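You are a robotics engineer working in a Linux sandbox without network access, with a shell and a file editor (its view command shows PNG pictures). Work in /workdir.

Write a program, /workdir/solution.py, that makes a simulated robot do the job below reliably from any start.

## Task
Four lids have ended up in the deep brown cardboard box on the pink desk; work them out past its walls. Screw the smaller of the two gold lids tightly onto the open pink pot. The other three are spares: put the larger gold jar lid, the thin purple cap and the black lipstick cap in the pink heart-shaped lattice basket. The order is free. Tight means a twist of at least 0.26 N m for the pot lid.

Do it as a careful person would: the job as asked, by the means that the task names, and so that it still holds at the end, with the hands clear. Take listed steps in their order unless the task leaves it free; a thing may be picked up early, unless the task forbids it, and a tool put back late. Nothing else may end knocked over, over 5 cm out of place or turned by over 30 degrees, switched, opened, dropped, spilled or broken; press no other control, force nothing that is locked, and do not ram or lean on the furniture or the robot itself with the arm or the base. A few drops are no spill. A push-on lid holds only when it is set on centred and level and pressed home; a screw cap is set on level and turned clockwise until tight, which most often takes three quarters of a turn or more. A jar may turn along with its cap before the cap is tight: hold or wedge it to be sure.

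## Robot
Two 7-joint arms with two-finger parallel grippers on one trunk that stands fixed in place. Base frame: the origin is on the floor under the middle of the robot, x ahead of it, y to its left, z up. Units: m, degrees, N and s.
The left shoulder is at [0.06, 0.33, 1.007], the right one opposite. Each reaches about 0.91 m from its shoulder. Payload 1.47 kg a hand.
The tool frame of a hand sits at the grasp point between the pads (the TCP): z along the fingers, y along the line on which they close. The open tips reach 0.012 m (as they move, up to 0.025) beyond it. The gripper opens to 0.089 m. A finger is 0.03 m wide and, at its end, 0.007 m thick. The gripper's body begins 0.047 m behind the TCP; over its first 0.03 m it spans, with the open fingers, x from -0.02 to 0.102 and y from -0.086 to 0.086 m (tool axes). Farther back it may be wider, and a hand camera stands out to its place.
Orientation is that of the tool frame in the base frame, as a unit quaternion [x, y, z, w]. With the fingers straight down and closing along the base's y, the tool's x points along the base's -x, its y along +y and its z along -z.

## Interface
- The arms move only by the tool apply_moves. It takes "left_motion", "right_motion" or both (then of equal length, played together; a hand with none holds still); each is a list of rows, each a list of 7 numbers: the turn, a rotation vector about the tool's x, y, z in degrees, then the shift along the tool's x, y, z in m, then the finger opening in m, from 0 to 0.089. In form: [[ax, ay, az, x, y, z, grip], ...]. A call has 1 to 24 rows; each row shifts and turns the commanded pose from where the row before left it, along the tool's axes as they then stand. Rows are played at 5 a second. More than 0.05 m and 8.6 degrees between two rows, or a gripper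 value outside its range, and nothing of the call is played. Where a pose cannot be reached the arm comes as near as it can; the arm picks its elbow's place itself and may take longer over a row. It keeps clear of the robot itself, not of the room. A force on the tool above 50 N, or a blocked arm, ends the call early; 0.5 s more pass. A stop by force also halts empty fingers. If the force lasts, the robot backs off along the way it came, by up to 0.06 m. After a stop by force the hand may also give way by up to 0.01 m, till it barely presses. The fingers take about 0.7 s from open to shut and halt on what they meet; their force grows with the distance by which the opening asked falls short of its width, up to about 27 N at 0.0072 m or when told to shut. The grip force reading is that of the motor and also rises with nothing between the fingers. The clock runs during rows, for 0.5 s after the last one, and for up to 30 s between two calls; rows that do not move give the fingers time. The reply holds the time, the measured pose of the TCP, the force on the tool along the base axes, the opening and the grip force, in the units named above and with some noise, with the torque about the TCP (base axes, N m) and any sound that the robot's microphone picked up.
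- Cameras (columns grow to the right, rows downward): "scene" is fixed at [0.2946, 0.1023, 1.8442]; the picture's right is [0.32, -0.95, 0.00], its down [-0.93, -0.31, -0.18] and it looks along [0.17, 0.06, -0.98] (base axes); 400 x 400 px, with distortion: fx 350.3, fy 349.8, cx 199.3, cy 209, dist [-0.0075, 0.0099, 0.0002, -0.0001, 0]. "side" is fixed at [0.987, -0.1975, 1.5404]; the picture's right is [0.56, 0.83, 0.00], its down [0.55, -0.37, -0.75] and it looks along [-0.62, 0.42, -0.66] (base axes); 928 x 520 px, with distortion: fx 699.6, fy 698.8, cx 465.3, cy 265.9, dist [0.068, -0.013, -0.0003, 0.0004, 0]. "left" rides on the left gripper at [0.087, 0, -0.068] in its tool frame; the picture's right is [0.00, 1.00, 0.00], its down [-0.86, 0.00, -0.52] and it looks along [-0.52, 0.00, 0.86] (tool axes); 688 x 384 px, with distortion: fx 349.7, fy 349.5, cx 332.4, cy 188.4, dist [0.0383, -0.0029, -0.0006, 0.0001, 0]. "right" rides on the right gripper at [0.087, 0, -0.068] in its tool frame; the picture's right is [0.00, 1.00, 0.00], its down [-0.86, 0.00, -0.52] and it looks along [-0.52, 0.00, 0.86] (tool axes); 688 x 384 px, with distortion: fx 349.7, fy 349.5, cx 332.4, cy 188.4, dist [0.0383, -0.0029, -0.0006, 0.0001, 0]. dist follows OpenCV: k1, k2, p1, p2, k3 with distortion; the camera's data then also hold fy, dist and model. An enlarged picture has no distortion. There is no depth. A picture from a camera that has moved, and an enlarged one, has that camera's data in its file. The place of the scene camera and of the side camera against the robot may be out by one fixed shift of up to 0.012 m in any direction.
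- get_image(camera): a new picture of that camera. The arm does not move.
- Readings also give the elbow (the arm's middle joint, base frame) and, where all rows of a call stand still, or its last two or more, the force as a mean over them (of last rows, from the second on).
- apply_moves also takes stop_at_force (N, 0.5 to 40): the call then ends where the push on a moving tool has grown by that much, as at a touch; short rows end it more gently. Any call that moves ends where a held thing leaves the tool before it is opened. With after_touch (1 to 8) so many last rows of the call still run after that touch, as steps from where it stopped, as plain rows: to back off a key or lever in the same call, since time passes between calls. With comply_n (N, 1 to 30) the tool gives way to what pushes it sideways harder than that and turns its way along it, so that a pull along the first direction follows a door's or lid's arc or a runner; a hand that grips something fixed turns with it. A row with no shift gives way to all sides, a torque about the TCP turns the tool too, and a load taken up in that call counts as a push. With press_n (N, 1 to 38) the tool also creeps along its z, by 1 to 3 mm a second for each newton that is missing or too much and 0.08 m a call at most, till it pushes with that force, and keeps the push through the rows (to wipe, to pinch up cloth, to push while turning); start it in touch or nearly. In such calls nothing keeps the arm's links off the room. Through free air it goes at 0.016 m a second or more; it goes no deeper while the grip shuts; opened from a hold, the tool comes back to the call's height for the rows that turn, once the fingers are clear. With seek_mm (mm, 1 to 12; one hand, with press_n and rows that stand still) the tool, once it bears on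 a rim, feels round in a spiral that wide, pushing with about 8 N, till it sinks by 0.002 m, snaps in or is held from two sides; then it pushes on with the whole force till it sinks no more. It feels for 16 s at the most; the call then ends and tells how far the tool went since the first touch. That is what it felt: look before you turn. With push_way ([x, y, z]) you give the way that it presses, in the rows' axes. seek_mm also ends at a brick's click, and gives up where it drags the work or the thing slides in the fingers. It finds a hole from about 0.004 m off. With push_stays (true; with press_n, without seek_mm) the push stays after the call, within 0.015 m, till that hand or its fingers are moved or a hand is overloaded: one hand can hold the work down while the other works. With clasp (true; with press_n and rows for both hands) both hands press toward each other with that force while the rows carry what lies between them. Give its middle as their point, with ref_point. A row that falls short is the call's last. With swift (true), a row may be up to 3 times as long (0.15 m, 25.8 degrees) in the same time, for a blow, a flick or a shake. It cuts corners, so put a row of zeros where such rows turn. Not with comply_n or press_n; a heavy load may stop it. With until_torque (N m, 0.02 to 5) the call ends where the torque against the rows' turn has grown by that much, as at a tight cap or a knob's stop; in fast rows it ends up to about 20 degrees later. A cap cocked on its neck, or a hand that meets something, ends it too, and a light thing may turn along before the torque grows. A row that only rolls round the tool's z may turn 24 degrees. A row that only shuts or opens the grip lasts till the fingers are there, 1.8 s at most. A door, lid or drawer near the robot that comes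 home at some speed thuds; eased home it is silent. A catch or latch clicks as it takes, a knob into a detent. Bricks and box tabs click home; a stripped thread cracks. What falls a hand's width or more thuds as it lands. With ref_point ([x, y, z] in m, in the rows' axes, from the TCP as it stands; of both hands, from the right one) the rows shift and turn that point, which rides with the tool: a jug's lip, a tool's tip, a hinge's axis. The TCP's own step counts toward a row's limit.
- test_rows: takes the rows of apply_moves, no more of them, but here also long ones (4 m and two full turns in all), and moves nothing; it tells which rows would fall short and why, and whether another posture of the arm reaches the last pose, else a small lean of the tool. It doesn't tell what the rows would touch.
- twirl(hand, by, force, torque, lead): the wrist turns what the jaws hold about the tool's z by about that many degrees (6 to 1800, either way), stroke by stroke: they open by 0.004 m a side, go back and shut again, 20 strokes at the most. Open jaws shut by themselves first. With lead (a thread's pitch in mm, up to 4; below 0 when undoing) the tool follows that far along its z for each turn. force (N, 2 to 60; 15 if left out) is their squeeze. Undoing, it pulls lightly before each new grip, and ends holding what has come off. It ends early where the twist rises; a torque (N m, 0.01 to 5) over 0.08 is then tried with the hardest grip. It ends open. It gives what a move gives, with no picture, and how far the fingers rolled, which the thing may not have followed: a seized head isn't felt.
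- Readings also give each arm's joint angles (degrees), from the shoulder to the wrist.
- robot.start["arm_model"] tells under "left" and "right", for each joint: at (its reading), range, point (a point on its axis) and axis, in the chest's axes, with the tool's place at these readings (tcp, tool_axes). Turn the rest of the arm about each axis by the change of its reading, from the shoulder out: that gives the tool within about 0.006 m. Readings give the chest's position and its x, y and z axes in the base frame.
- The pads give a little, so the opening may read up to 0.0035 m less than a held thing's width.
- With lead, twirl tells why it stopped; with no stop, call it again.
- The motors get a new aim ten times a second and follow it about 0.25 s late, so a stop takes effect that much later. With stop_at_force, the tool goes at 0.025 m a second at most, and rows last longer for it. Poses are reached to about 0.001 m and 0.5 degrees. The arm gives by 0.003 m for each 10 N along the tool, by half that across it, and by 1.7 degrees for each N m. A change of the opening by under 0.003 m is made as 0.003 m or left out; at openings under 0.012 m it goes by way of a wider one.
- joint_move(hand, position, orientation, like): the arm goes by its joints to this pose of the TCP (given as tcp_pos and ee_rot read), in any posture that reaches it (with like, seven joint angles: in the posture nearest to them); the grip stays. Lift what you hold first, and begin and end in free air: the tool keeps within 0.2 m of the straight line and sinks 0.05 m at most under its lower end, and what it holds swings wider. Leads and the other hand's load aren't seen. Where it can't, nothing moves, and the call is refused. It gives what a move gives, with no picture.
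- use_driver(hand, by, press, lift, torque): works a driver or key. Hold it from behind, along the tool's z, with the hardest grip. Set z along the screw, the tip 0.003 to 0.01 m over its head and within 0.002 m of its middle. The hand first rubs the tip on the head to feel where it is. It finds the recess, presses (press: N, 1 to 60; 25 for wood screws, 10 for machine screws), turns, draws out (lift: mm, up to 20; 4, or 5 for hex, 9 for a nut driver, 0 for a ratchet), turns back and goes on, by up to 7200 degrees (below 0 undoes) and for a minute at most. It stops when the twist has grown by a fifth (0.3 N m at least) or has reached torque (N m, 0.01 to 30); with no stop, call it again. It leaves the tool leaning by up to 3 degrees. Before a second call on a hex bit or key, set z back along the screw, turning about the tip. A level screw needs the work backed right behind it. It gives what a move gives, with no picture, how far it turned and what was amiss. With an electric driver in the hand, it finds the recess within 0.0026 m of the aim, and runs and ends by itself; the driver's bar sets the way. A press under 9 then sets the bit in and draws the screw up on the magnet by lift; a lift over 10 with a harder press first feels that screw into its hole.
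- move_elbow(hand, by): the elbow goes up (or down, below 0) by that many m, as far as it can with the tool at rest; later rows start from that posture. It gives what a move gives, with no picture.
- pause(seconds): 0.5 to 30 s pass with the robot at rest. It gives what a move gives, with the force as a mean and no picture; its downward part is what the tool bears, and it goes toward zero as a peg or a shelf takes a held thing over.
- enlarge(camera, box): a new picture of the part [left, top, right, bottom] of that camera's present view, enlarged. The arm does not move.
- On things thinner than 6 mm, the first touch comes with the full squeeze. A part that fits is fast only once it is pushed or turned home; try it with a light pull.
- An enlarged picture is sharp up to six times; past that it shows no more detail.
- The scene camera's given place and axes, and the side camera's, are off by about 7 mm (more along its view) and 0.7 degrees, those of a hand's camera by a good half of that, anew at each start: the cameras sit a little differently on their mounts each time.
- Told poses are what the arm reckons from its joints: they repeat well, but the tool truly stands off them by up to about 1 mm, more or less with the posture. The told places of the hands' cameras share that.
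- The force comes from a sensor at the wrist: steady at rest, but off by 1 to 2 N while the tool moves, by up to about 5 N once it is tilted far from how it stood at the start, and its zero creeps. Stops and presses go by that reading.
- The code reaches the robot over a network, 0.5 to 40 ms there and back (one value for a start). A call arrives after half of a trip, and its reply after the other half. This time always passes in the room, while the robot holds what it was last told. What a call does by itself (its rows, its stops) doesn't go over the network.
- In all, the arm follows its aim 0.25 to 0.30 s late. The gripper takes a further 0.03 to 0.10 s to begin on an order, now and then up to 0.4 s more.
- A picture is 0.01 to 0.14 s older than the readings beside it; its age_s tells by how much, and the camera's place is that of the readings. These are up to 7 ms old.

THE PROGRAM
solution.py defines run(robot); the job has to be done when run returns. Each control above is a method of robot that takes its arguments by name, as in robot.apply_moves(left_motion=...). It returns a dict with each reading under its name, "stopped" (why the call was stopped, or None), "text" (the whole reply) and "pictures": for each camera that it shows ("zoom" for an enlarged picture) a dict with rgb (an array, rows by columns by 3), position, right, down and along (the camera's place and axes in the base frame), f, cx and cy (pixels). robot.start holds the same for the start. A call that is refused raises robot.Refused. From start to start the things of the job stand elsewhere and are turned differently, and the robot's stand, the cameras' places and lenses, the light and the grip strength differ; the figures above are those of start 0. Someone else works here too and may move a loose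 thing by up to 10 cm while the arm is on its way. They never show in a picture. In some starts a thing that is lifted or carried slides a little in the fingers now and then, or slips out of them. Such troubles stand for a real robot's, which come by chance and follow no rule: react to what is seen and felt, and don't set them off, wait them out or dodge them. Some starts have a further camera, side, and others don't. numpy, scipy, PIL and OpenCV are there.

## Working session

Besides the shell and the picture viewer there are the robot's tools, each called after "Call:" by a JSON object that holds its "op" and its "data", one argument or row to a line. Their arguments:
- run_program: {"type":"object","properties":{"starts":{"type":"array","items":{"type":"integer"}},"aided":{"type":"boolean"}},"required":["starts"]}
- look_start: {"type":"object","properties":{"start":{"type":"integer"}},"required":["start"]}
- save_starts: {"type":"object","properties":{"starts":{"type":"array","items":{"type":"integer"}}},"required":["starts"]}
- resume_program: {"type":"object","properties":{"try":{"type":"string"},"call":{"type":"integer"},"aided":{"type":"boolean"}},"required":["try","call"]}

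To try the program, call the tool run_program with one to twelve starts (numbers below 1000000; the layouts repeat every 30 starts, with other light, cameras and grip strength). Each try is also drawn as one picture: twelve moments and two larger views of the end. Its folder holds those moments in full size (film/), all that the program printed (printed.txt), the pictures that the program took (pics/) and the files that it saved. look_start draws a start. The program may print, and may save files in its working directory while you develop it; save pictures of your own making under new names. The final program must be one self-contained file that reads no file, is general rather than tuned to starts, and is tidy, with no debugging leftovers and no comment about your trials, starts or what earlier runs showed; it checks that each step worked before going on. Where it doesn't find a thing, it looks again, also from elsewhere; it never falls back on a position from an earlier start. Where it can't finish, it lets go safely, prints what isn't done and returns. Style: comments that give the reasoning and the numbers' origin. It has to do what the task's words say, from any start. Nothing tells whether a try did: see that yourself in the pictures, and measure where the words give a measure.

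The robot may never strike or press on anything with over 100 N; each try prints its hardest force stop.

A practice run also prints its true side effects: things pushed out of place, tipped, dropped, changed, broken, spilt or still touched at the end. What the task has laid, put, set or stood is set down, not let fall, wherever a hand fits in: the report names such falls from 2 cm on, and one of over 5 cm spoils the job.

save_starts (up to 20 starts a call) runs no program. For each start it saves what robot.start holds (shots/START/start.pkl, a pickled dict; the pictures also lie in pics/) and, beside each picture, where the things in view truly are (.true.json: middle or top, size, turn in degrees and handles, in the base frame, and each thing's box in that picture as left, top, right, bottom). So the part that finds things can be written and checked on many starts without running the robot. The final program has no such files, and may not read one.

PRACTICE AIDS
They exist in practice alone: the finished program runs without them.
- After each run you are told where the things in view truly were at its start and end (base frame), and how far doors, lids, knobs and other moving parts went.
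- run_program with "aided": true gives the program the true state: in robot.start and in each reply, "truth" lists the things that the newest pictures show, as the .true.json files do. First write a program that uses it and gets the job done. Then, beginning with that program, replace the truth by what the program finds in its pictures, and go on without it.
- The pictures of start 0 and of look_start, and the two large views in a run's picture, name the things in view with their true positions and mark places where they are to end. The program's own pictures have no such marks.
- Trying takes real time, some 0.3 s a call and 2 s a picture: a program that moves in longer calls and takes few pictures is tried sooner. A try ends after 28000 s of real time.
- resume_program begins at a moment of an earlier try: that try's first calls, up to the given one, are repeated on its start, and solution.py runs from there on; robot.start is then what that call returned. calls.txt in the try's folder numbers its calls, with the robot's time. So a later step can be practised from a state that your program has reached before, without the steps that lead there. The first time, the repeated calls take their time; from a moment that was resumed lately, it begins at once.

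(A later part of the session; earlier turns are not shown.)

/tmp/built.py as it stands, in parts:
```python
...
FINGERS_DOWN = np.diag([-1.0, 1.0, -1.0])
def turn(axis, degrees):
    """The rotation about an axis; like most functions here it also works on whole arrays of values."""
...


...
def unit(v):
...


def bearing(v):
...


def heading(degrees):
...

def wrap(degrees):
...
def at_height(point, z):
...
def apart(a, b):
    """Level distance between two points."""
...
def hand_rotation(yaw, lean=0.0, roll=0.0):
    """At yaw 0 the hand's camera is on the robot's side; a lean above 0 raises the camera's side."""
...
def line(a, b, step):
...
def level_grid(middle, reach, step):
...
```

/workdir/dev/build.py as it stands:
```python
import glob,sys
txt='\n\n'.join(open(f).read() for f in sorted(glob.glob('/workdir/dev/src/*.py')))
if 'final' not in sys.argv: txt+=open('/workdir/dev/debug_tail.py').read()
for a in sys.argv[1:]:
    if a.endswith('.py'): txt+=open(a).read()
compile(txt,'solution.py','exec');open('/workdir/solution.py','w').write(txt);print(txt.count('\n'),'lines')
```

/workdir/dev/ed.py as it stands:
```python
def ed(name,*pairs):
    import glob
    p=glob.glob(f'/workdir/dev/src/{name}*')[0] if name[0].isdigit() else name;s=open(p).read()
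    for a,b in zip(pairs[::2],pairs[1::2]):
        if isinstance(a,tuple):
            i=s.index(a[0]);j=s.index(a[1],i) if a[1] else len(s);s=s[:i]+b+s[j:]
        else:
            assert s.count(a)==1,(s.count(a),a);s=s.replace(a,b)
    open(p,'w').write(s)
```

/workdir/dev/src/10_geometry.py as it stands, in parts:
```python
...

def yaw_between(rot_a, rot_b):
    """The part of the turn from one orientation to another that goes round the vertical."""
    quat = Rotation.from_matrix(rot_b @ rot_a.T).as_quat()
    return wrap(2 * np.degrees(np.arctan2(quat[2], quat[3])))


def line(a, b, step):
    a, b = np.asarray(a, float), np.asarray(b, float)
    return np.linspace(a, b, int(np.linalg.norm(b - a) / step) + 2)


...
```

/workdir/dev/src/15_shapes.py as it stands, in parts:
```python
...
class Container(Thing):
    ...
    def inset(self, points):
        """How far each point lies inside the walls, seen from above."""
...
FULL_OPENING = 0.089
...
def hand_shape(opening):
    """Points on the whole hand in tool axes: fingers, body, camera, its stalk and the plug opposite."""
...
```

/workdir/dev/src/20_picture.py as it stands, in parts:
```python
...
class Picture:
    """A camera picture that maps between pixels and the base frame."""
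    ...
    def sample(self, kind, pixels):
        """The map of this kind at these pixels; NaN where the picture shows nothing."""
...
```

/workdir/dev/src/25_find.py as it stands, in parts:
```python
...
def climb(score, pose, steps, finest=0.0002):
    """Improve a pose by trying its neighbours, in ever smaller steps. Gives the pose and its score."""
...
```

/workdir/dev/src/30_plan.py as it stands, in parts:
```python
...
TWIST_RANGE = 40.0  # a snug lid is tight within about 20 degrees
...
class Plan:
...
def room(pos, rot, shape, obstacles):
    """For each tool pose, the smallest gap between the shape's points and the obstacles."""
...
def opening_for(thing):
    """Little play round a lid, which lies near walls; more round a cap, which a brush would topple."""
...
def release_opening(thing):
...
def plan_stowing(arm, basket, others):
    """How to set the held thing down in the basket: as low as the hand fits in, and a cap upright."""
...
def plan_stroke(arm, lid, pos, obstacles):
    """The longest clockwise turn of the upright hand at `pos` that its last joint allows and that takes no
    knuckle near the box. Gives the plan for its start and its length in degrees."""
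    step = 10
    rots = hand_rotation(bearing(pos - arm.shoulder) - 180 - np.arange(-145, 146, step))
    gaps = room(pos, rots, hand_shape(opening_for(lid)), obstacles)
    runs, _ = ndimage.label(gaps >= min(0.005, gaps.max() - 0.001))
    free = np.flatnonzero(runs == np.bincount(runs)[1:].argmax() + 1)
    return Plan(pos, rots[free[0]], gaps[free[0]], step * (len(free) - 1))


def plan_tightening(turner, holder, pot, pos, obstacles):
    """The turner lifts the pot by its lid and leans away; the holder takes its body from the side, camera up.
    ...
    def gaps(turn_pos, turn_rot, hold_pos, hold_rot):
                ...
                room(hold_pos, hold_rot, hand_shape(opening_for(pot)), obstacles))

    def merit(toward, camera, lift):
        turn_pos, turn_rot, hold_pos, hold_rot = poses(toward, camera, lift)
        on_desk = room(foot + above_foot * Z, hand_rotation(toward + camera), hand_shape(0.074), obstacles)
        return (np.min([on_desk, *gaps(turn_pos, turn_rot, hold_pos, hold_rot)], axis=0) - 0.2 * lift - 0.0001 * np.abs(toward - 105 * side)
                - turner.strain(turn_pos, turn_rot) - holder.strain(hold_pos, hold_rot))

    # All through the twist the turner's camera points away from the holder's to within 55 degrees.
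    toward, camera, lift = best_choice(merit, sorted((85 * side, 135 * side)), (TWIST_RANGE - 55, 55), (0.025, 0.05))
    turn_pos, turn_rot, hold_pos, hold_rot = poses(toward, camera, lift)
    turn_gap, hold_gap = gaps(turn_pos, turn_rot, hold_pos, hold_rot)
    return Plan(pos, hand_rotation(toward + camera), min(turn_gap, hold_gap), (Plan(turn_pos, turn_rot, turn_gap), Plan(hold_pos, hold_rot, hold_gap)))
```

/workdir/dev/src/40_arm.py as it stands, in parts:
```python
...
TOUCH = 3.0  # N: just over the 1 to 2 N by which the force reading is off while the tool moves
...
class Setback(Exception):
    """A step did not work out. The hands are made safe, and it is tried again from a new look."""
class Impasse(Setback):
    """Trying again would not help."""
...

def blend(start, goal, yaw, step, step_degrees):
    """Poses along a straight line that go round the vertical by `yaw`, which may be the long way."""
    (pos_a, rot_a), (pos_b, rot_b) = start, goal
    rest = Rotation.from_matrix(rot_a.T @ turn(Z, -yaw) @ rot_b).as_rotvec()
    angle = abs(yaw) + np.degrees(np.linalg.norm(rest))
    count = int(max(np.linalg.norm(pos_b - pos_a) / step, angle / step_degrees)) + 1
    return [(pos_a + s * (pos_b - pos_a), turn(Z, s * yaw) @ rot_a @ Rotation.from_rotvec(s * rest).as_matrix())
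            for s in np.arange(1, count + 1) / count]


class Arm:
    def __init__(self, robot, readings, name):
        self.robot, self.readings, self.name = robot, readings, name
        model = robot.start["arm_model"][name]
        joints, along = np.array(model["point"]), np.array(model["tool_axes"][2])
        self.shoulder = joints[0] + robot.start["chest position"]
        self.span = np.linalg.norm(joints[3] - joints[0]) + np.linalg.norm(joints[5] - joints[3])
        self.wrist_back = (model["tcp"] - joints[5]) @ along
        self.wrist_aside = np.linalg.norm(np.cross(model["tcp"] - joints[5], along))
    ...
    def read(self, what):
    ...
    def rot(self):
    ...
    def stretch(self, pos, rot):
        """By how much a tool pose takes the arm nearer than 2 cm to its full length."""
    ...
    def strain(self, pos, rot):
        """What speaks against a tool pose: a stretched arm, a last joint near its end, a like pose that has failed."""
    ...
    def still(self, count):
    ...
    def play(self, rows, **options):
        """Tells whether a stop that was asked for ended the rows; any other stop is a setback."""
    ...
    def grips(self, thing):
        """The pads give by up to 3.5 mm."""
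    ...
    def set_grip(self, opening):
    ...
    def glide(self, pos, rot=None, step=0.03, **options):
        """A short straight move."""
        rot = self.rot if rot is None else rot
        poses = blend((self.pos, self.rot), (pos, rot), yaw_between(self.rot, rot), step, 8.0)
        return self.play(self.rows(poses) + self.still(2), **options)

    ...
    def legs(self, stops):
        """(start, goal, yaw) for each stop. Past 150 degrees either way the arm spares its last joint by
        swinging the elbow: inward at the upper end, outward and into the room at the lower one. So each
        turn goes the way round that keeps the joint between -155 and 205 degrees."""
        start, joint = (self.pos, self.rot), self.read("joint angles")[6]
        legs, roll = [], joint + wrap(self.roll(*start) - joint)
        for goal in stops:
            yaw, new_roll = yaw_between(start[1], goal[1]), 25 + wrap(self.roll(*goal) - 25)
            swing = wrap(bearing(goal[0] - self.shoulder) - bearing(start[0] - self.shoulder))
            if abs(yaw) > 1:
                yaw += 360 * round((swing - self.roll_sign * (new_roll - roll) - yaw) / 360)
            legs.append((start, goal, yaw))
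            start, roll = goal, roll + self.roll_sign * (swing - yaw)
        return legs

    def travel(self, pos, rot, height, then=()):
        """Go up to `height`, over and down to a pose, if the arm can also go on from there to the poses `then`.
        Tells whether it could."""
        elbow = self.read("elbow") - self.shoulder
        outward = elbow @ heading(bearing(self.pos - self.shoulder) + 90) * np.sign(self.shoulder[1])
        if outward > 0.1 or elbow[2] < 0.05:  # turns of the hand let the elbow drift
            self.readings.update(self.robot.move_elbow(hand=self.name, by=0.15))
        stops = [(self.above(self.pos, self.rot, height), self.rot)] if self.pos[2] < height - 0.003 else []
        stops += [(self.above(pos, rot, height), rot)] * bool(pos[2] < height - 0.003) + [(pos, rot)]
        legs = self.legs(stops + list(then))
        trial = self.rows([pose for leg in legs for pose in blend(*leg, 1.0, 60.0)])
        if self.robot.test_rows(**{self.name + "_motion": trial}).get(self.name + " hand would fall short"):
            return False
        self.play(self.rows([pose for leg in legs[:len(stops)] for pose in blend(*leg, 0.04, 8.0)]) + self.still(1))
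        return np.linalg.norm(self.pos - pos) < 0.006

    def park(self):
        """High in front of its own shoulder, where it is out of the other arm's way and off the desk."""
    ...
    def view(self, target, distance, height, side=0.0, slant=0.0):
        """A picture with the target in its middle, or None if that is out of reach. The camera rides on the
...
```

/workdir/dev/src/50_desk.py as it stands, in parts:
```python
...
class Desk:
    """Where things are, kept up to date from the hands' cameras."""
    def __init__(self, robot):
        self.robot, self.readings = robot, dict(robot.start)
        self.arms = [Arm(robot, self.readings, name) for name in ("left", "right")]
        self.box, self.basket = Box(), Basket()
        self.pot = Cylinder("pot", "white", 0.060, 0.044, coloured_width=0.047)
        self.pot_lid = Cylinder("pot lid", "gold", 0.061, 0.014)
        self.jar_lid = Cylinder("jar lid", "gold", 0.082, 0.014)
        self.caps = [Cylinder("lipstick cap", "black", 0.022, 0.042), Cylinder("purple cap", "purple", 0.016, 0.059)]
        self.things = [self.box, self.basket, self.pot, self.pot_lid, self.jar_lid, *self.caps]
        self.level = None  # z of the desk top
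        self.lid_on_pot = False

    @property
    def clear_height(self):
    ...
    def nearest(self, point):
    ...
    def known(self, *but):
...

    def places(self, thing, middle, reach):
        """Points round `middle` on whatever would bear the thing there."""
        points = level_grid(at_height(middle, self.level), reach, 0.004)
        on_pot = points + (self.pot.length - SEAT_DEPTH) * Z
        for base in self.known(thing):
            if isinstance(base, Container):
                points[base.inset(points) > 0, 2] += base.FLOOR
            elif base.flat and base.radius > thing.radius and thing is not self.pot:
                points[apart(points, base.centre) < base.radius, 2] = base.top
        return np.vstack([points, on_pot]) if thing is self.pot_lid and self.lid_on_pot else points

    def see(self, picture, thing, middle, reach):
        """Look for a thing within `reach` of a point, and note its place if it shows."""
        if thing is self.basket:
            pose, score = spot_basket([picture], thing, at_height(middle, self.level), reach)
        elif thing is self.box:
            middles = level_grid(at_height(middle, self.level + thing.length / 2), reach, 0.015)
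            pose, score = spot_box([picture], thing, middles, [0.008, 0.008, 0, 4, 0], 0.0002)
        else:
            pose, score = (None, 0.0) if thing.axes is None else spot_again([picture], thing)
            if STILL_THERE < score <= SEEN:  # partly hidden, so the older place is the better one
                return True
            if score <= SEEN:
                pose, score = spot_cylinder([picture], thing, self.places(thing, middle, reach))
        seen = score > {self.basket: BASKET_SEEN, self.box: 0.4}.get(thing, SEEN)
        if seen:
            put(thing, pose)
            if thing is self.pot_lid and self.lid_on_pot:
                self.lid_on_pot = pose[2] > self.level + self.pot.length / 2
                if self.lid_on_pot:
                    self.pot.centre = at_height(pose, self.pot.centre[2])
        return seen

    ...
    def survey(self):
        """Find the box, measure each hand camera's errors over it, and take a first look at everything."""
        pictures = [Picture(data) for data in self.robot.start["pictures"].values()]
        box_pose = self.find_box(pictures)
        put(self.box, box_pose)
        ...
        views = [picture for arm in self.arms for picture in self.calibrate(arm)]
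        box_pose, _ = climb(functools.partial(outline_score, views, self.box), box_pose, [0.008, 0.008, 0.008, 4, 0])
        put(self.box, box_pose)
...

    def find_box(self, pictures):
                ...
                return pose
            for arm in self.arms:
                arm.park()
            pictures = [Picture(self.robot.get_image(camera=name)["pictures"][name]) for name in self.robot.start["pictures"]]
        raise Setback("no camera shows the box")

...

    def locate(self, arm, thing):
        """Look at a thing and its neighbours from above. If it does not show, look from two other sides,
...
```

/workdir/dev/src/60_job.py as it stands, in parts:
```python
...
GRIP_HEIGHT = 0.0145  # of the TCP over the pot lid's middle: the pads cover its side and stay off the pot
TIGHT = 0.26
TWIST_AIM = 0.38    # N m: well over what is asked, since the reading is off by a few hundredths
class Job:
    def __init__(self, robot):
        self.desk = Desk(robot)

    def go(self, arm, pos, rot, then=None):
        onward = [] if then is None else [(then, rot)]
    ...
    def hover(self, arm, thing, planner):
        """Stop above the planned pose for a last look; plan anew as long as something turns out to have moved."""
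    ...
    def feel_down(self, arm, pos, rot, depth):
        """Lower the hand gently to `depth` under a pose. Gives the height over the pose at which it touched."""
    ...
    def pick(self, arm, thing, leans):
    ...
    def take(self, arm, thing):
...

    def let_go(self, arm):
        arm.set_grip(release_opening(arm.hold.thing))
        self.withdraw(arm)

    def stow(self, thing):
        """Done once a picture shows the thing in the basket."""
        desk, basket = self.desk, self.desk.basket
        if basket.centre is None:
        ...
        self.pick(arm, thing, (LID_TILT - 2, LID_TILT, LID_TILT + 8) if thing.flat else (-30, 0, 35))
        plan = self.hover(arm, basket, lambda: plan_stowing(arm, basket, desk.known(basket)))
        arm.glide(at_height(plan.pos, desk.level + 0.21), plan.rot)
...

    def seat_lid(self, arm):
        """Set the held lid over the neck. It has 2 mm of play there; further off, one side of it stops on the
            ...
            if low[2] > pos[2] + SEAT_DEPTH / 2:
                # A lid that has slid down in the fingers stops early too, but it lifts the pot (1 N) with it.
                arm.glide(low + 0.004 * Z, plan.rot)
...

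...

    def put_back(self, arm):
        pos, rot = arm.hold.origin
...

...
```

View /workdir/dev/m.png

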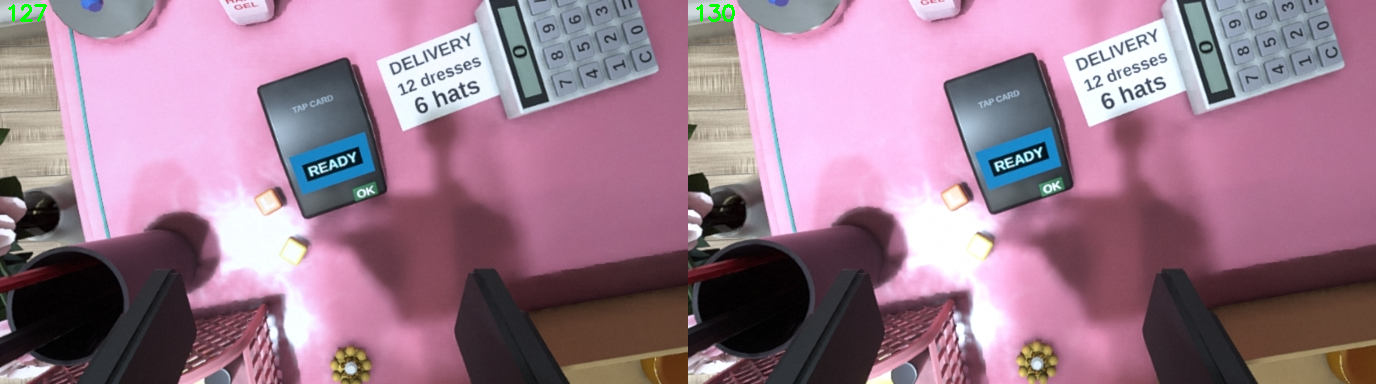

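```bash
cd /workdir && cat > /tmp/e.py <<'E'
import sys;sys.path.insert(0,'/workdir/dev')
from ed import ed
ed('10',
('''def yaw_between(''','''def line('''),'''def swing_between(rot_a, rot_b):
    """The shortest turn that brings one tool z onto the other, as a rotation vector."""
    axis = np.cross(rot_a[:, 2], rot_b[:, 2])
    return unit(axis + 1e-12) * np.arctan2(np.linalg.norm(axis), rot_a[:, 2] @ rot_b[:, 2])


def spin_between(rot_a, rot_b):
    """The turn round the tool's z that is left over after that swing, in degrees."""
    return bearing(rot_a.T @ Rotation.from_rotvec(-swing_between(rot_a, rot_b)).apply(rot_b[:, 0]))


''')
ed('30',
'''    gaps = room(pos, rots, hand_shape(opening_for(lid)), obstacles)
''','''    gaps = room(pos, rots, hand_shape(opening_for(lid)), obstacles) - arm.stretch(pos, rots)
''',
('''        return (np.min([on_desk''','''    # All through'''),'''        on_desk = on_desk - turner.stretch(pos + 0.08 * Z, hand_rotation(toward + camera))
        # Pointing straight away from its shoulder keeps the holder's elbow up, if its wrist stays clear of the shoulder.
        cramp = np.maximum(0.33 - apart(hold_pos - holder.wrist_back * hold_rot[..., 2], holder.shoulder), 0)
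        return (np.min([on_desk, *gaps(turn_pos, turn_rot, hold_pos, hold_rot)], axis=0) - 0.2 * lift - 0.3 * cramp
                - 0.0001 * np.abs(wrap(toward - bearing(holder.shoulder - foot)))
                - turner.strain(turn_pos, turn_rot) - holder.strain(hold_pos, hold_rot))

''')
ed('40',
('''def blend(''','''class Arm:'''),'''def blend(start, goal, spin, step, step_degrees):
    """Poses along a straight line. The tool's z swings over directly, which keeps the wrist within reach,
    while the hand spins round it by `spin`, which may be the long way."""
    (pos_a, rot_a), (pos_b, rot_b) = start, goal
    swing = swing_between(rot_a, rot_b)
    angle = np.hypot(spin, np.degrees(np.linalg.norm(swing)))
    count = int(max(np.linalg.norm(pos_b - pos_a) / step, angle / step_degrees)) + 1
    return [(pos_a + s * (pos_b - pos_a), Rotation.from_rotvec(s * swing).as_matrix() @ rot_a @ turn(Z, s * spin))
            for s in np.arange(1, count + 1) / count]


''',
'''yaw_between(self.rot, rot), step, 8.0)''','''spin_between(self.rot, rot), step, 8.0)''',
'''"""(start, goal, yaw) for''','''"""(start, goal, spin) for''',
('''            yaw, new_roll = yaw_between''','''        return legs'''),'''            spin, new_roll = spin_between(start[1], goal[1]), 25 + wrap(self.roll(*goal) - 25)
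            sweep = wrap(bearing(goal[0] - self.shoulder) - bearing(start[0] - self.shoulder))
            if abs(spin) > 1:
                spin += 360 * round((self.roll_sign * (new_roll - roll) - sweep - spin) / 360)
            legs.append((start, goal, spin))
            start, roll = goal, roll + self.roll_sign * (sweep + spin)
''',
'''            self.readings.update(self.robot.move_elbow(hand=self.name, by=0.15))
''','''            self.raise_elbow()
''',
'''    def travel(self''','''    def raise_elbow(self):
        self.readings.update(self.robot.move_elbow(hand=self.name, by=0.15))

    def travel(self''')
ed('50',
'''        self.lid_on_pot = False
''','''        self.lid_on_pot = False
        self.untouched = None  # the scene camera's picture from before anything was moved
''',
'''    def places(self, thing, middle, reach):
        """Points round `middle` on whatever would bear the thing there."""
        points = level_grid(at_height(middle, self.level), reach, 0.004)
''','''    def bare(self, points, reach):
        """The share of plain desk, pink or shining, round each point at the start."""
        pixels = self.untouched.pixels(points[:, None] + level_grid(np.zeros(3), reach, reach / 3))
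        return ((self.untouched.sample("pink", pixels) < 0.1) | (self.untouched.sample("green", pixels) > 200)).mean(1)

    def places(self, thing, middle, reach):
        """Points round `middle` on whatever would bear the thing there."""
        points = level_grid(at_height(middle, self.level), reach, 0.004)
        if thing in self.caps:  # many things on a desk have a dark edge of a cap's size
            inside = np.any([base.inset(points) > 0 for base in self.known() if isinstance(base, Container)], axis=0)
            points = points[inside | (self.bare(points, 0.018) > 0.6)]
''',
'''        box_pose, _ = climb(''','''        for arm in self.arms:
            arm.park()
        self.untouched = Picture(self.robot.get_image(camera="scene")["pictures"]["scene"])
        box_pose, _ = climb(''',
('''    def locate(self, arm, thing):''',None),'''    def look_for(self, arm, thing, looks):
        """Try (arm, place, distance, side, slant) looks until the thing shows; note its neighbours' places too."""
        for looker, place, distance, side, slant in looks:
            picture = self.view(looker, place, distance, side=side, slant=slant)
            if picture is None or not self.see(picture, thing, place, 0.3):
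                continue
            if distance > 0.3 or apart(thing.centre, place) > 0.05:  # far from the picture's middle: look again
                place, thing.axes = thing.centre, None
                picture = self.view(arm, place) or self.view(self.other(arm), place) or picture
                if not self.see(picture, thing, place, 0.12):
                    continue
            for other in self.known(thing):
                if apart(other.centre, place) < 0.16 and not (other is self.pot and self.lid_on_pot):
                    self.see(picture, other, other.centre, 0.12)
            return True
        return False

    def revisit(self, arm, thing):
        """Look at a thing's last place from above; glare or a wall may hide it, so then from two other sides."""
        return self.look_for(arm, thing, [(arm, thing.centre, 0.28, side, slant) for side, slant in ((0, 0), (70, 20), (-70, 20))])

    def locate(self, arm, thing):
        """Look at a thing, and search the desk for it if it is gone."""
        if thing.centre is not None and self.revisit(arm, thing):
            return
        places = self.box.centre + [[0.1, 0.25, 0], [-0.1, 0.25, 0], [-0.1, 0, 0], [0.1, 0, 0], [0.1, -0.2, 0], [-0.1, -0.2, 0]]
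        thing.axes = None
        if not self.look_for(arm, thing, [(self.nearest(place), place, 0.36, side, slant)
                                          for side, slant in ((0, 0), (60, 20)) for place in places]):
            raise Impasse(f"the {thing.name} is not to be seen on the desk")
''',
'''                if self.lid_on_pot:
                    self.pot.centre = at_height(pose, self.pot.centre[2])
''','''                if self.lid_on_pot:
                    self.pot.centre = at_height(pose, self.level + self.pot.length / 2)
''')
ed('60',
'''        self.desk = Desk(robot)
''','''        self.desk = Desk(robot)
        self.turned = 0.0  # degrees by which the lid has been screwed on
''',
('''        plan = self.hover(arm, basket,''','''    def seat_lid('''),'''        # It may stop a little early, having slid down in the fingers; much earlier, something is in the way.
        for allowed in (0.018, 0.018, 0.04):
            plan = self.hover(arm, basket, lambda: plan_stowing(arm, basket, desk.known(basket)))
            arm.glide(at_height(plan.pos, desk.level + 0.21), plan.rot)
            self.feel_down(arm, plan.pos, plan.rot, 0.015)
            if arm.pos[2] < plan.pos[2] + allowed:
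                break
            arm.failed.append((plan.pos, plan.rot))
        else:
            raise Setback(f"the {thing.name} did not go down into the basket")
        self.let_go(arm)
        # Let go between the walls, it can only be in the basket, even if the lattice hides it.
        if desk.revisit(arm, thing) and basket.inset(thing.centre) < 0:
            raise Setback(f"the {thing.name} is not in the basket")

''',
('''                # A lid that has slid''','''    def put_back('''),'''                # A lid that has slid down in the fingers stops early too, but it lifts the pot with it.
                arm.glide(low + 0.007 * Z, plan.rot)
                if arm.read("wrist_force")[2] > free_force[2] - POT_WEIGHT:
                    pos = pos + 0.002 * heading(bearing(contact))
                    arm.glide(at_height(pos, arm.pos[2]), plan.rot)
                    continue
                arm.glide(low, plan.rot)
            arm.set_grip(release_opening(lid))
            lid.centre, lid.axes = at_height(lid.centre, pot.top), np.eye(3)
            pot.centre, desk.lid_on_pot, self.turned = at_height(lid.centre, pot.centre[2]), True, 0.0
            return
        raise Setback("the lid did not drop over the neck")

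    def grip_lid(self, arm, plan):
        """Take hold of the lid on the standing pot."""
        lid = self.desk.pot_lid
        arm.set_grip(opening_for(lid))
        if self.feel_down(arm, plan.pos, plan.rot, 0) is not None:
            raise Setback("the fingers did not get down beside the pot lid")
        self.take(arm, lid)

    def run_down(self, arm):
        """One long stroke on the desk. Pressed down with 8 N the pot stays put against the thread's drag of
        0.04 N m; the stroke ends before the lid is snug, at about 240 degrees."""
        desk, pot, lid = self.desk, self.desk.pot, self.desk.pot_lid

        def planner():
            return plan_stroke(arm, lid, at_height(lid.centre, pot.top + GRIP_HEIGHT), desk.known(pot, lid))

        plan = planner() if arm.grip < FULL_OPENING else self.hover(arm, lid, planner)
        self.grip_lid(arm, plan)
        start = arm.read("joint angles")[6]
        arm.play(arm.still(2) + [[0, 0, 10, 0, 0, 0, 0]] * min(max(plan.way // 10, 2), 20) + arm.still(1), press_n=8, until_torque=0.15)
        self.turned += max(abs(arm.read("joint angles")[6] - start), 1)
        self.let_go(arm)

    def tighten(self):
        """The desk cannot hold the pot against the last twist, so the other hand does."""
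        desk, pot, lid = self.desk, self.desk.pot, self.desk.pot_lid
        # The holder's elbow goes low and wide, so by choice it is the arm on the side without the basket.
        turner = desk.nearest(desk.basket.centre)
        if turner.stretch(pot.centre + 0.12 * Z, FINGERS_DOWN) > 0:
            turner = desk.other(turner)
        holder = desk.other(turner)
        holder.park()
        plan = self.hover(turner, lid, lambda: plan_tightening(turner, holder, pot, at_height(lid.centre, pot.top + GRIP_HEIGHT), desk.known(pot, lid)))
        lifted, holding = plan.way
        out = -holding.rot[:, 2]
        free = turner.read("wrist_force")[2]
        self.grip_lid(turner, plan)
        holder.set_grip(opening_for(pot))
        self.go(holder, holding.pos + 0.15 * out, holding.rot, then=holding.pos + 0.12 * out)
        holder.raise_elbow()
        turner.glide(plan.pos + 0.015 * Z, plan.rot)
        if turner.read("wrist_force")[2] > free - POT_WEIGHT:
            self.turned = 0.0
            raise Setback("the thread has not taken")
        turner.glide(lifted.pos, lifted.rot)
        try:
            holder.glide(holding.pos + 0.04 * out, holding.rot)
            if holder.glide(holding.pos, holding.rot, stop_at_force=TOUCH + 1):
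                raise Setback("the holding hand did not get round the pot")
            holder.set_grip(0.0)
            if not holder.grips(pot):
                raise Setback("the holding hand missed the pot")
            twist = self.twist(turner, lifted)
            turner.hold.origin = (plan.pos, plan.rot @ lifted.rot.T @ turner.rot)
        finally:
            holder.set_grip(opening_for(pot))
            holder.glide(holding.pos + 0.12 * out, holding.rot)
        self.put_back(turner)
        holder.park()
        if twist < TIGHT + 0.04:
            raise Setback(f"the twist only reached {twist:.2f} N m")

    def twist(self, arm, start):
        """Turn the lid stroke by stroke until it is snug, then in small steps. Gives the twist reached."""
        hold, axis, twist = arm.hold, -start.rot[:, 2], 0.0
        for _ in range(10):
            arm.set_grip(release_opening(hold.thing))
            arm.glide(start.pos, start.rot)
            rest = arm.read("wrist_torque") @ axis
            arm.set_grip(0.0)
            arm.hold = hold
            if twist < 0.15:
                arm.play([[0, 0, 4, 0, 0, 0, 0]] * int(TWIST_RANGE / 4), until_torque=0.15)
            while spin_between(start.rot, arm.rot) < TWIST_RANGE - 2 and twist < TWIST_AIM:
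                arm.play([[0, 0, 3, 0, 0, 0, 0]] + arm.still(2))
                twist = arm.read("wrist_torque") @ axis - rest
            self.turned += spin_between(start.rot, arm.rot)
            if twist > TWIST_AIM:
                break
        return twist

    def close_pot(self):
        desk = self.desk
        arm = desk.other(desk.nearest(desk.basket.centre))
        desk.locate(arm, desk.pot_lid)
        if not desk.lid_on_pot:
            self.pick(arm, desk.pot_lid, (0, 0, 0))
            if desk.pot.axes is None:
                desk.locate(arm, desk.pot)
            self.seat_lid(arm)
        if not self.turned:
            self.run_down(arm)
        self.tighten()

''',
'''    def let_go(self, arm):
        arm.set_grip(release_opening(arm.hold.thing))
''','''    def let_go(self, arm):
        hold = arm.hold
        arm.set_grip(release_opening(hold.thing))
        hold.thing.axes = arm.rot @ hold.axes
        if hold.thing.flat:
            hold.thing.axes = np.eye(3)
''',
'''TIGHT = 0.26''','''POT_WEIGHT = 0.8    # N: half of what the pot weighs, and four times the reading's noise at rest
TIGHT = 0.26''')
E
python3 /tmp/e.py && python3 dev/build.py; sed -n '/def stow/,/def seat_lid/p' dev/src/60_job.py
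```

```text
1491 lines
    def stow(self, thing):
        """Done once a picture shows the thing in the basket."""
        desk, basket = self.desk, self.desk.basket
        if basket.centre is None:
            desk.locate(desk.arms[0], basket)
        arm = desk.nearest(basket.centre)
        desk.locate(arm, thing)
        if basket.inset(thing.centre) > 0:
            return
        self.pick(arm, thing, (LID_TILT - 2, LID_TILT, LID_TILT + 8) if thing.flat else (-30, 0, 35))
        # It may stop a little early, having slid down in the fingers; much earlier, something is in the way.
        for allowed in (0.018, 0.018, 0.04):
            plan = self.hover(arm, basket, lambda: plan_stowing(arm, basket, desk.known(basket)))
            arm.glide(at_height(plan.pos, desk.level + 0.21), plan.rot)
            self.feel_down(arm, plan.pos, plan.rot, 0.015)
            if arm.pos[2] < plan.pos[2] + allowed:
                break
            arm.failed.append((plan.pos, plan.rot))
        else:
            raise Setback(f"the {thing.name} did not go down into the basket")
        self.let_go(arm)
        # Let go between the walls, it can only be in the basket, even if the lattice hides it.
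        if desk.revisit(arm, thing) and basket.inset(thing.centre) < 0:
            raise Setback(f"the {thing.name} is not in the basket")

    def seat_lid(self, arm):
```

```bash
cd /workdir; ls dev dev/src; wc -l dev/src/*; cat dev/x.py; cat dev/debug_tail.py
```

```text
dev:
E.pkl
E2.pkl
build.py
collect_tail.py
data.py
debug_tail.py
ed.py
geo.py
lg.py
lib0.py
m.png
m_left.png
m_right.png
m_scene.png
m_side.png
mk.py
mont.py
pm.py
src
summ.py
t1.py
t_basket.py
t_basket2.py
t_box.py
t_cal.py
t_fine.py
t_flow.py
t_plan.py
t_things.py
tw.py
vis.py
x.py

dev/src:
00_head.py
10_geometry.py
15_shapes.py
20_picture.py
25_find.py
30_plan.py
40_arm.py
50_desk.py
60_job.py
   13 dev/src/00_head.py
   68 dev/src/10_geometry.py
  146 dev/src/15_shapes.py
  145 dev/src/20_picture.py
  168 dev/src/25_find.py
  192 dev/src/30_plan.py
  193 dev/src/40_arm.py
  163 dev/src/50_desk.py
  305 dev/src/60_job.py
 1393 total
_full = _run
def _run(robot):
    key = min(_MODES, key=lambda k: np.linalg.norm(np.array(k) - robot.start['left_tcp_pos']))
    mode = _MODES[key] if np.linalg.norm(np.array(key) - robot.start['left_tcp_pos']) < .003 else 'full'
    _log('mode', mode)
    global TRIES
    TRIES = 3
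    if mode == 'full': return _full(robot)
    job = Job(robot); desk = job.desk
    cal = desk.calibrate
    desk.calibrate = lambda arm: cal(arm) if arm.name == 'right' else []
    desk.survey()
    put(desk.basket, np.r_[desk.box.centre[:2] + [.093, .367], desk.level, 0, 0])
    if mode == 'off':
        hover = job.hover
        def trial(arm, thing, planner):
            plan = hover(arm, thing, planner)
            if thing is desk.pot:
                thing.centre = thing.centre + [.004, .003, 0]; arm.hold.offset = arm.hold.offset + [0, 0, -.005]
            return plan
        job.hover = trial
    job.attempt('pot', job.close_pot)


# ======== development logging only
import time as _time, traceback as _tb, pickle as _pickle
np.set_printoptions(suppress=True, linewidth=220, precision=4)
_LOG = []; _TRUTH = {}; _STATE = {}
_NAMES = {'pot': 'rose balm pot', 'purple cap': 'marker cap', 'basket': 'lattice basket', 'box': 'open mailing box'}
def _log(*a):
    with open('log.txt', 'a') as f: f.write(' '.join(map(str, a)) + '\n')
def _ang(rot):
    y = rot[:, 1]; yaw = bearing(y) - 90; r = (turn(Z, yaw) @ FINGERS_DOWN).T @ rot
    return np.round([yaw % 360, np.degrees(np.arctan2(r[0, 2], r[0, 0])), np.degrees(np.arcsin(np.clip(y[2], -1, 1)))])
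def _true(thing):
    t = _TRUTH.get(_NAMES.get(thing.name, thing.name))
    return None if t is None else (np.array(t.get('centre', t.get('top'))), t.get('tilt'), t.get('yaw'))
class _Proxy:
    def __init__(s, r): s._r = r; s.start = r.start; s.Refused = r.Refused; s.n = 0
    def __getattr__(s, name):
        f = getattr(s._r, name)
        def call(**k):
            s.n += 1
            try: r = f(**k)
            except s.Refused as e: _log(f'  #{s.n} {name} REFUSED {e}'); raise
            if name == 'get_image':
                _TRUTH.clear(); _TRUTH.update({t['name']: t for t in r.get('truth', [])}); _log(f'  #{s.n} image', k['camera'])
            elif name == 'test_rows':
                for h in ('left', 'right'):
                    if r.get(h + ' hand would fall short'): _log(f'  #{s.n} test {h}', str(r[h + ' hand would fall short'])[:160])
            else:
                h = k.get('hand') or ('left' if 'left_motion' in k else 'right')
                o = {a: (np.round(b, 2) if a == 'push_way' else b) for a, b in k.items() if 'motion' not in a and a != 'hand'}
                snd = [l for l in r['text'].split('\n') if 'sound' in l or 'heard' in l]
                held = ''
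                for a in _STATE['job'].desk.arms:
                    t = a.hold and {t['name']: t for t in r.get('truth', [])}.get(_NAMES.get(a.hold.thing.name, a.hold.thing.name))
                    if t and a.name == h:
                        rot = Rotation.from_quat(r[h + '_ee_rot']).as_matrix()
                        held = f"H{np.round(((np.array(t['centre']) - r[h + '_tcp_pos']) @ rot - a.hold.offset) * 1000, 1)}/{t['tilt']}/{np.degrees(np.arccos(min(1, abs((rot @ a.hold.axes)[2, 2])))):.0f}"
                _log(f"  #{s.n} t{r['time']} {name[:5]} {h[0]} n{len(k.get(h + '_motion', []))} {o or ''} p{r[h + '_tcp_pos']} a{_ang(Rotation.from_quat(r[h + '_ee_rot']).as_matrix())} F{r[h + '_wrist_force']} T{r[h + '_wrist_torque']} w{r[h + '_gripper_width']} g{r[h + '_gripper_force']} J7 {r[h + '_joint angles'][6]} e{np.round(r[h + '_elbow'], 2)}", held, ('STOP ' + r['stopped'][:130]) if r['stopped'] else '', snd or '')
            return r
        return call
def _wrap(owner, name, after):
    f = owner[name] if isinstance(owner, dict) else getattr(owner, name)
    def g(*a, **k):
        if after is None: _log('>', name, *[getattr(x, 'name', '') for x in a]); return f(*a, **k)
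        r = f(*a, **k); after(r, *a, **k); return r
    if isinstance(owner, dict): owner[name] = g
    else: setattr(owner, name, g)
def _spot(r, pictures, thing, *a):
    pose, score = r; t = _true(thing)
    _log('   see', thing.name, None if pose is None else np.round(pose, 4), f'score {score:.2f}', '' if t is None or pose is None else f'ERR {np.round((pose[:3] - t[0]) * 1000, 1)} tilt {t[1]} yaw {t[2]}')
for _n in ('spot_cylinder', 'spot_again', 'spot_basket', 'spot_box'): _wrap(globals(), _n, _spot)
def _plan(name):
    def after(r, *a, **k):
        for p in (r if isinstance(r, tuple) else [r]):
            if isinstance(p, Plan): _log('   ', name, p.pos, _ang(p.rot), f'room {p.room:.4f}', [(q.pos, _ang(q.rot)) for q in p.way] if isinstance(p.way, tuple) else p.way)
            elif p is not None and np.ndim(p) == 1: _log('   ', name, p)
    return after
for _n in [n for n in list(globals()) if n.startswith('plan_')]: _wrap(globals(), _n, _plan(_n))
_wrap(globals(), 'mounting_error', lambda r, *a: _log('   mount', r))
_wrap(Desk, 'correct_level', lambda r, s, c: _log(f'   level {c:+.4f} -> {s.level:.4f}'))
_wrap(Desk, 'survey', lambda r, s: _log(f'   level {s.level:.4f}', s.box.centre))
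for _n in [n for n, f in vars(Job).items() if callable(f) and n not in ('__init__', 'go', 'withdraw', 'attempt', 'feel_down')]: _wrap(Job, _n, None)
_wrap(Desk, 'locate', None)
_init = Job.__init__
def _job_init(s, robot): _init(s, robot); _STATE['job'] = s; _STATE['robot'] = robot
Job.__init__ = _job_init
def _dump(r, arm, at_held=False):
    d = _STATE['job'].desk; h = arm.hold
    with open('looks.pkl', 'ab') as f:
        _pickle.dump(dict(n=_STATE['robot'].n, arm=arm.name, pos=arm.pos, rot=arm.rot, width=float(arm.read('gripper_width')), mount=arm.mount, cast=arm.cast,
                          at_held=at_held, hold=h and (h.thing.name, h.offset, h.axes), truth=dict(_TRUTH), level=d.level, lid_on_pot=d.lid_on_pot,
                          things={t.name: (t.centre, t.axes) for t in d.things}), f)
_wrap(Arm, 'look', _dump)
_print = print
def print(*a): _print(*[str(x)[:150] for x in a]); _log('!!', *a)
_run = run
def run(robot):
    p = _Proxy(robot); t0 = _time.process_time()
    try: _run(p)
    except Exception: _log(_tb.format_exc()); _print(_tb.format_exc()[-700:])
    _log('cpu', round(_time.process_time() - t0))
```

```bash
cd /workdir; cat dev/src/00_head.py dev/src/10_geometry.py dev/src/15_shapes.py
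```

```text
"""Take four lids out of a cardboard box: one is screwed onto its pot, three go into a basket."""

import contextlib
import functools
import itertools
from dataclasses import dataclass

import cv2
import numpy as np
from scipy import ndimage
from scipy.optimize import least_squares
from scipy.spatial.distance import cdist
from scipy.spatial.transform import Rotation
# ---------------------------------------------------------------------------- geometry

X, Y, Z = np.eye(3)
FINGERS_DOWN = np.diag([-1.0, 1.0, -1.0])


def turn(axis, degrees):
    """The rotation about an axis; like most functions here it also works on whole arrays of values."""
    return Rotation.from_rotvec(np.asarray(degrees, float)[..., None] * axis, degrees=True).as_matrix()


def rotate(rot, v):
    return (rot @ v[..., None])[..., 0]


def unit(v):
    return v / np.linalg.norm(v, axis=-1, keepdims=True)


def bearing(v):
    return np.degrees(np.arctan2(v[..., 1], v[..., 0]))


def heading(degrees):
    return turn(Z, degrees)[..., 0]


def wrap(degrees):
    return (degrees + 180.0) % 360.0 - 180.0


def at_height(point, z):
    return np.array([point[0], point[1], z])


def apart(a, b):
    """Level distance between two points."""
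    return np.hypot(a[..., 0] - b[..., 0], a[..., 1] - b[..., 1])


def hand_rotation(yaw, lean=0.0, roll=0.0):
    """At yaw 0 the hand's camera is on the robot's side; a lean above 0 raises the camera's side."""
    return turn(Z, yaw) @ FINGERS_DOWN @ turn(Y, lean) @ turn(X, roll)


def angle_between(rot_a, rot_b):
    return np.degrees(np.arccos(np.clip(((rot_a * rot_b).sum((-2, -1)) - 1) / 2, -1, 1)))


def swing_between(rot_a, rot_b):
    """The shortest turn that brings one tool z onto the other, as a rotation vector."""
    axis = np.cross(rot_a[:, 2], rot_b[:, 2])
    return unit(axis + 1e-12) * np.arctan2(np.linalg.norm(axis), rot_a[:, 2] @ rot_b[:, 2])


def spin_between(rot_a, rot_b):
    """The turn round the tool's z that is left over after that swing, in degrees."""
    return bearing(rot_a.T @ Rotation.from_rotvec(-swing_between(rot_a, rot_b)).apply(rot_b[:, 0]))


def line(a, b, step):
    a, b = np.asarray(a, float), np.asarray(b, float)
    return np.linspace(a, b, int(np.linalg.norm(b - a) / step) + 2)


def level_grid(middle, reach, step):
    offsets = np.arange(-round(reach / step), round(reach / step) + 1) * step
    return middle + np.stack(np.meshgrid(offsets, offsets, [0.0]), -1).reshape(-1, 3)
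# ---------------------------------------------------------------------------- the things and the hand


def outside(a, b):
    """Signed distance from a corner, given the signed distances from its two faces."""
    return np.hypot(np.maximum(a, 0), np.maximum(b, 0)) + np.minimum(np.maximum(a, b), 0)


class Thing:
    """Something of known shape. `centre` and `axes` (z along it) say where it was last seen, if at all.
    Each kind has gap(points): the distance of each point from it, below zero inside it."""

    centre = axes = None

    def local(self, points):
        return (points - self.centre) @ self.axes


class Cylinder(Thing):
    """A lid, a cap or the pot. `corners` trace the outline by which it is found in a picture."""

    def __init__(self, name, colour, width, length, coloured_width=None):
        self.name, self.colour, self.radius, self.length = name, colour, width / 2, length
        self.corners = (coloured_width or width) / 2 * heading(np.arange(0, 360, 15))
        self.flat = length < self.radius

    @property
    def lying(self):
        return abs(self.axes[2, 2]) < 0.5

    @property
    def top(self):
        return self.centre[2] + (self.surface() @ self.axes[2]).max()

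    def surface(self):
        """Points on both rims and half way between them, in its own axes."""
        rim = self.radius * unit(self.corners)
        return np.vstack([rim + share * self.length * Z for share in (-0.5, 0, 0.5)])

    def gap(self, points):
        local = self.local(points)
        return outside(np.hypot(local[..., 0], local[..., 1]) - self.radius, np.abs(local[..., 2]) - self.length / 2)


class Container(Thing):
    FLOOR = 0.004

    def inset(self, points):
        """How far each point lies inside the walls, seen from above."""
        return -outside(*np.moveaxis(np.abs(self.local(points)[..., :2]) - self.INNER, -1, 0))


class Box(Container):
    """The cardboard box: 0.18 x 0.24 x 0.09 m outside, of 4 mm card; `centre` is half way up."""

    name, colour, length = "box", "brown", 0.09
    INNER = np.array([0.086, 0.116])
    corners = np.array([[1, 1, 0], [-1, 1, 0], [-1, -1, 0], [1, -1, 0]]) * [0.09, 0.12, 0]

    @property
    def top(self):
        return self.centre[2] + self.length / 2

    def gap(self, points):
        return outside(np.abs(self.inset(points) + self.FLOOR / 2) - self.FLOOR / 2, points[..., 2] - self.top)


class Basket(Container):
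    """The lattice basket, long along its own y; `centre` is the middle of its foot. Its end walls are
    low, and its long walls rise from their height in half an ellipse with a solid rim."""

    name = "basket"
    INNER = np.array([0.042, 0.0725])
    OUTER = np.array([0.049, 0.077])
    END_HEIGHT = 0.075
    ARCH_RISE = 0.056

    @property
    def top(self):
        return self.centre[2] + self.END_HEIGHT + self.ARCH_RISE

    def gap(self, points):
        x, y, z = np.moveaxis(self.local(points), -1, 0)
        x, y, rise = np.abs(x), np.abs(y), np.maximum(z - self.END_HEIGHT, 0)
        past_arch = (np.hypot(y / self.OUTER[1], rise / self.ARCH_RISE) - 1) * self.ARCH_RISE
        long_walls = outside(np.maximum(self.INNER[0] - x, x - self.OUTER[0]), past_arch)
        end_walls = outside(np.maximum(self.INNER[1] - y, y - self.OUTER[1]),
                            np.maximum(x - self.OUTER[0], z - self.END_HEIGHT))
        return np.minimum(long_walls, end_walls)

    def edges(self):
        """Points on the edges of its rims and of its floor, and the way each edge runs there."""
        angle = np.radians(np.linspace(15, 165, 21))
        arch = np.c_[0 * angle, self.OUTER[1] * np.cos(angle), self.END_HEIGHT + self.ARCH_RISE * np.sin(angle)]
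        curves = []
        for x, y in (self.INNER, self.OUTER, -self.INNER, -self.OUTER):
            curves += [arch + [x, 0, 0], line([-0.036, y, self.END_HEIGHT], [0.036, y, self.END_HEIGHT], 0.008)]
        for x, y in (self.INNER + 0.001, -self.INNER - 0.001):
            curves += [line([x, -0.06, self.FLOOR], [x, 0.06, self.FLOOR], 0.008),
                       line([-0.036, y, self.FLOOR], [0.036, y, self.FLOOR], 0.008)]
        return np.vstack(curves), unit(np.vstack([np.gradient(curve, axis=0) for curve in curves]))

    def lattice(self):
        """Points spread over its four walls."""
        return np.array([[x, y, z] for x in (-0.045, 0.045) for y in (-0.05, -0.017, 0.017, 0.05) for z in (0.02, 0.06, 0.1)]
                        + [[x, y, z] for x in (-0.02, 0.02) for y in (-0.075, 0.075) for z in (0.02, 0.055)])


FULL_OPENING = 0.089


def linkage(opening):
    """The fingers ride on 55 mm links hinged 35 mm beside the tool's axis, 91 mm behind the TCP.
    Gives the links' angle and the tool z of the fingertips, which reach further as they shut."""
    angle = np.arccos((opening / 2 - 0.009) / 0.055)
    return angle, 0.055 * np.sin(angle) - 0.030


def slab(outline, half, across):
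    """Points on an outline of (sideways, z) corners, drawn out by +-half along tool axis `across`."""
    edge = np.vstack([line(a, b, 0.006)[:-1] for a, b in zip(outline, outline[1:] + outline[:1])])
    return np.vstack([np.insert(edge, across, offset, axis=1) for offset in line(-half, half, 0.009)])


@functools.cache
def finger_shape(opening):
    """The finger on the tool's +y side with its link, as measured in the hand's own pictures."""
    angle, tip = linkage(opening)
    pad = opening / 2
    joint = (0.041 + 0.055 * np.cos(angle), tip - 0.058)
    knuckle = (0.035 + 0.056 * np.cos(angle - 0.445), 0.056 * np.sin(angle - 0.445) - 0.091)
    finger = [(pad, tip), (pad + 0.007, tip), (pad + 0.007, tip - 0.009), (pad + 0.0135, tip - 0.009),
              (pad + 0.016, tip - 0.045), joint, (pad, tip - 0.045)]
    return np.vstack([slab(finger, 0.016, 0), slab([joint, knuckle, (0.04, -0.094)], 0.007, 0)])


@functools.cache
def hand_shape(opening):
    """Points on the whole hand in tool axes: fingers, body, camera, its stalk and the plug opposite."""
    finger = finger_shape(opening)
    body = [(-0.023, -0.047), (0.023, -0.047), (0.0375, -0.15), (-0.0375, -0.15)]
    camera = [(0.080, -0.078), (0.104, -0.064), (0.115, -0.085), (0.092, -0.098)]
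    stalk = [(0.035, -0.115), (0.085, -0.086)]
    plug = [(-0.03, -0.081), (-0.059, -0.081), (-0.059, -0.118)]
    return np.vstack([finger, finger * [1, -1, 1], slab(body, 0.052, 1), slab(camera, 0.013, 1),
                      slab(stalk, 0.005, 1), slab(plug, 0.02, 1)])
```

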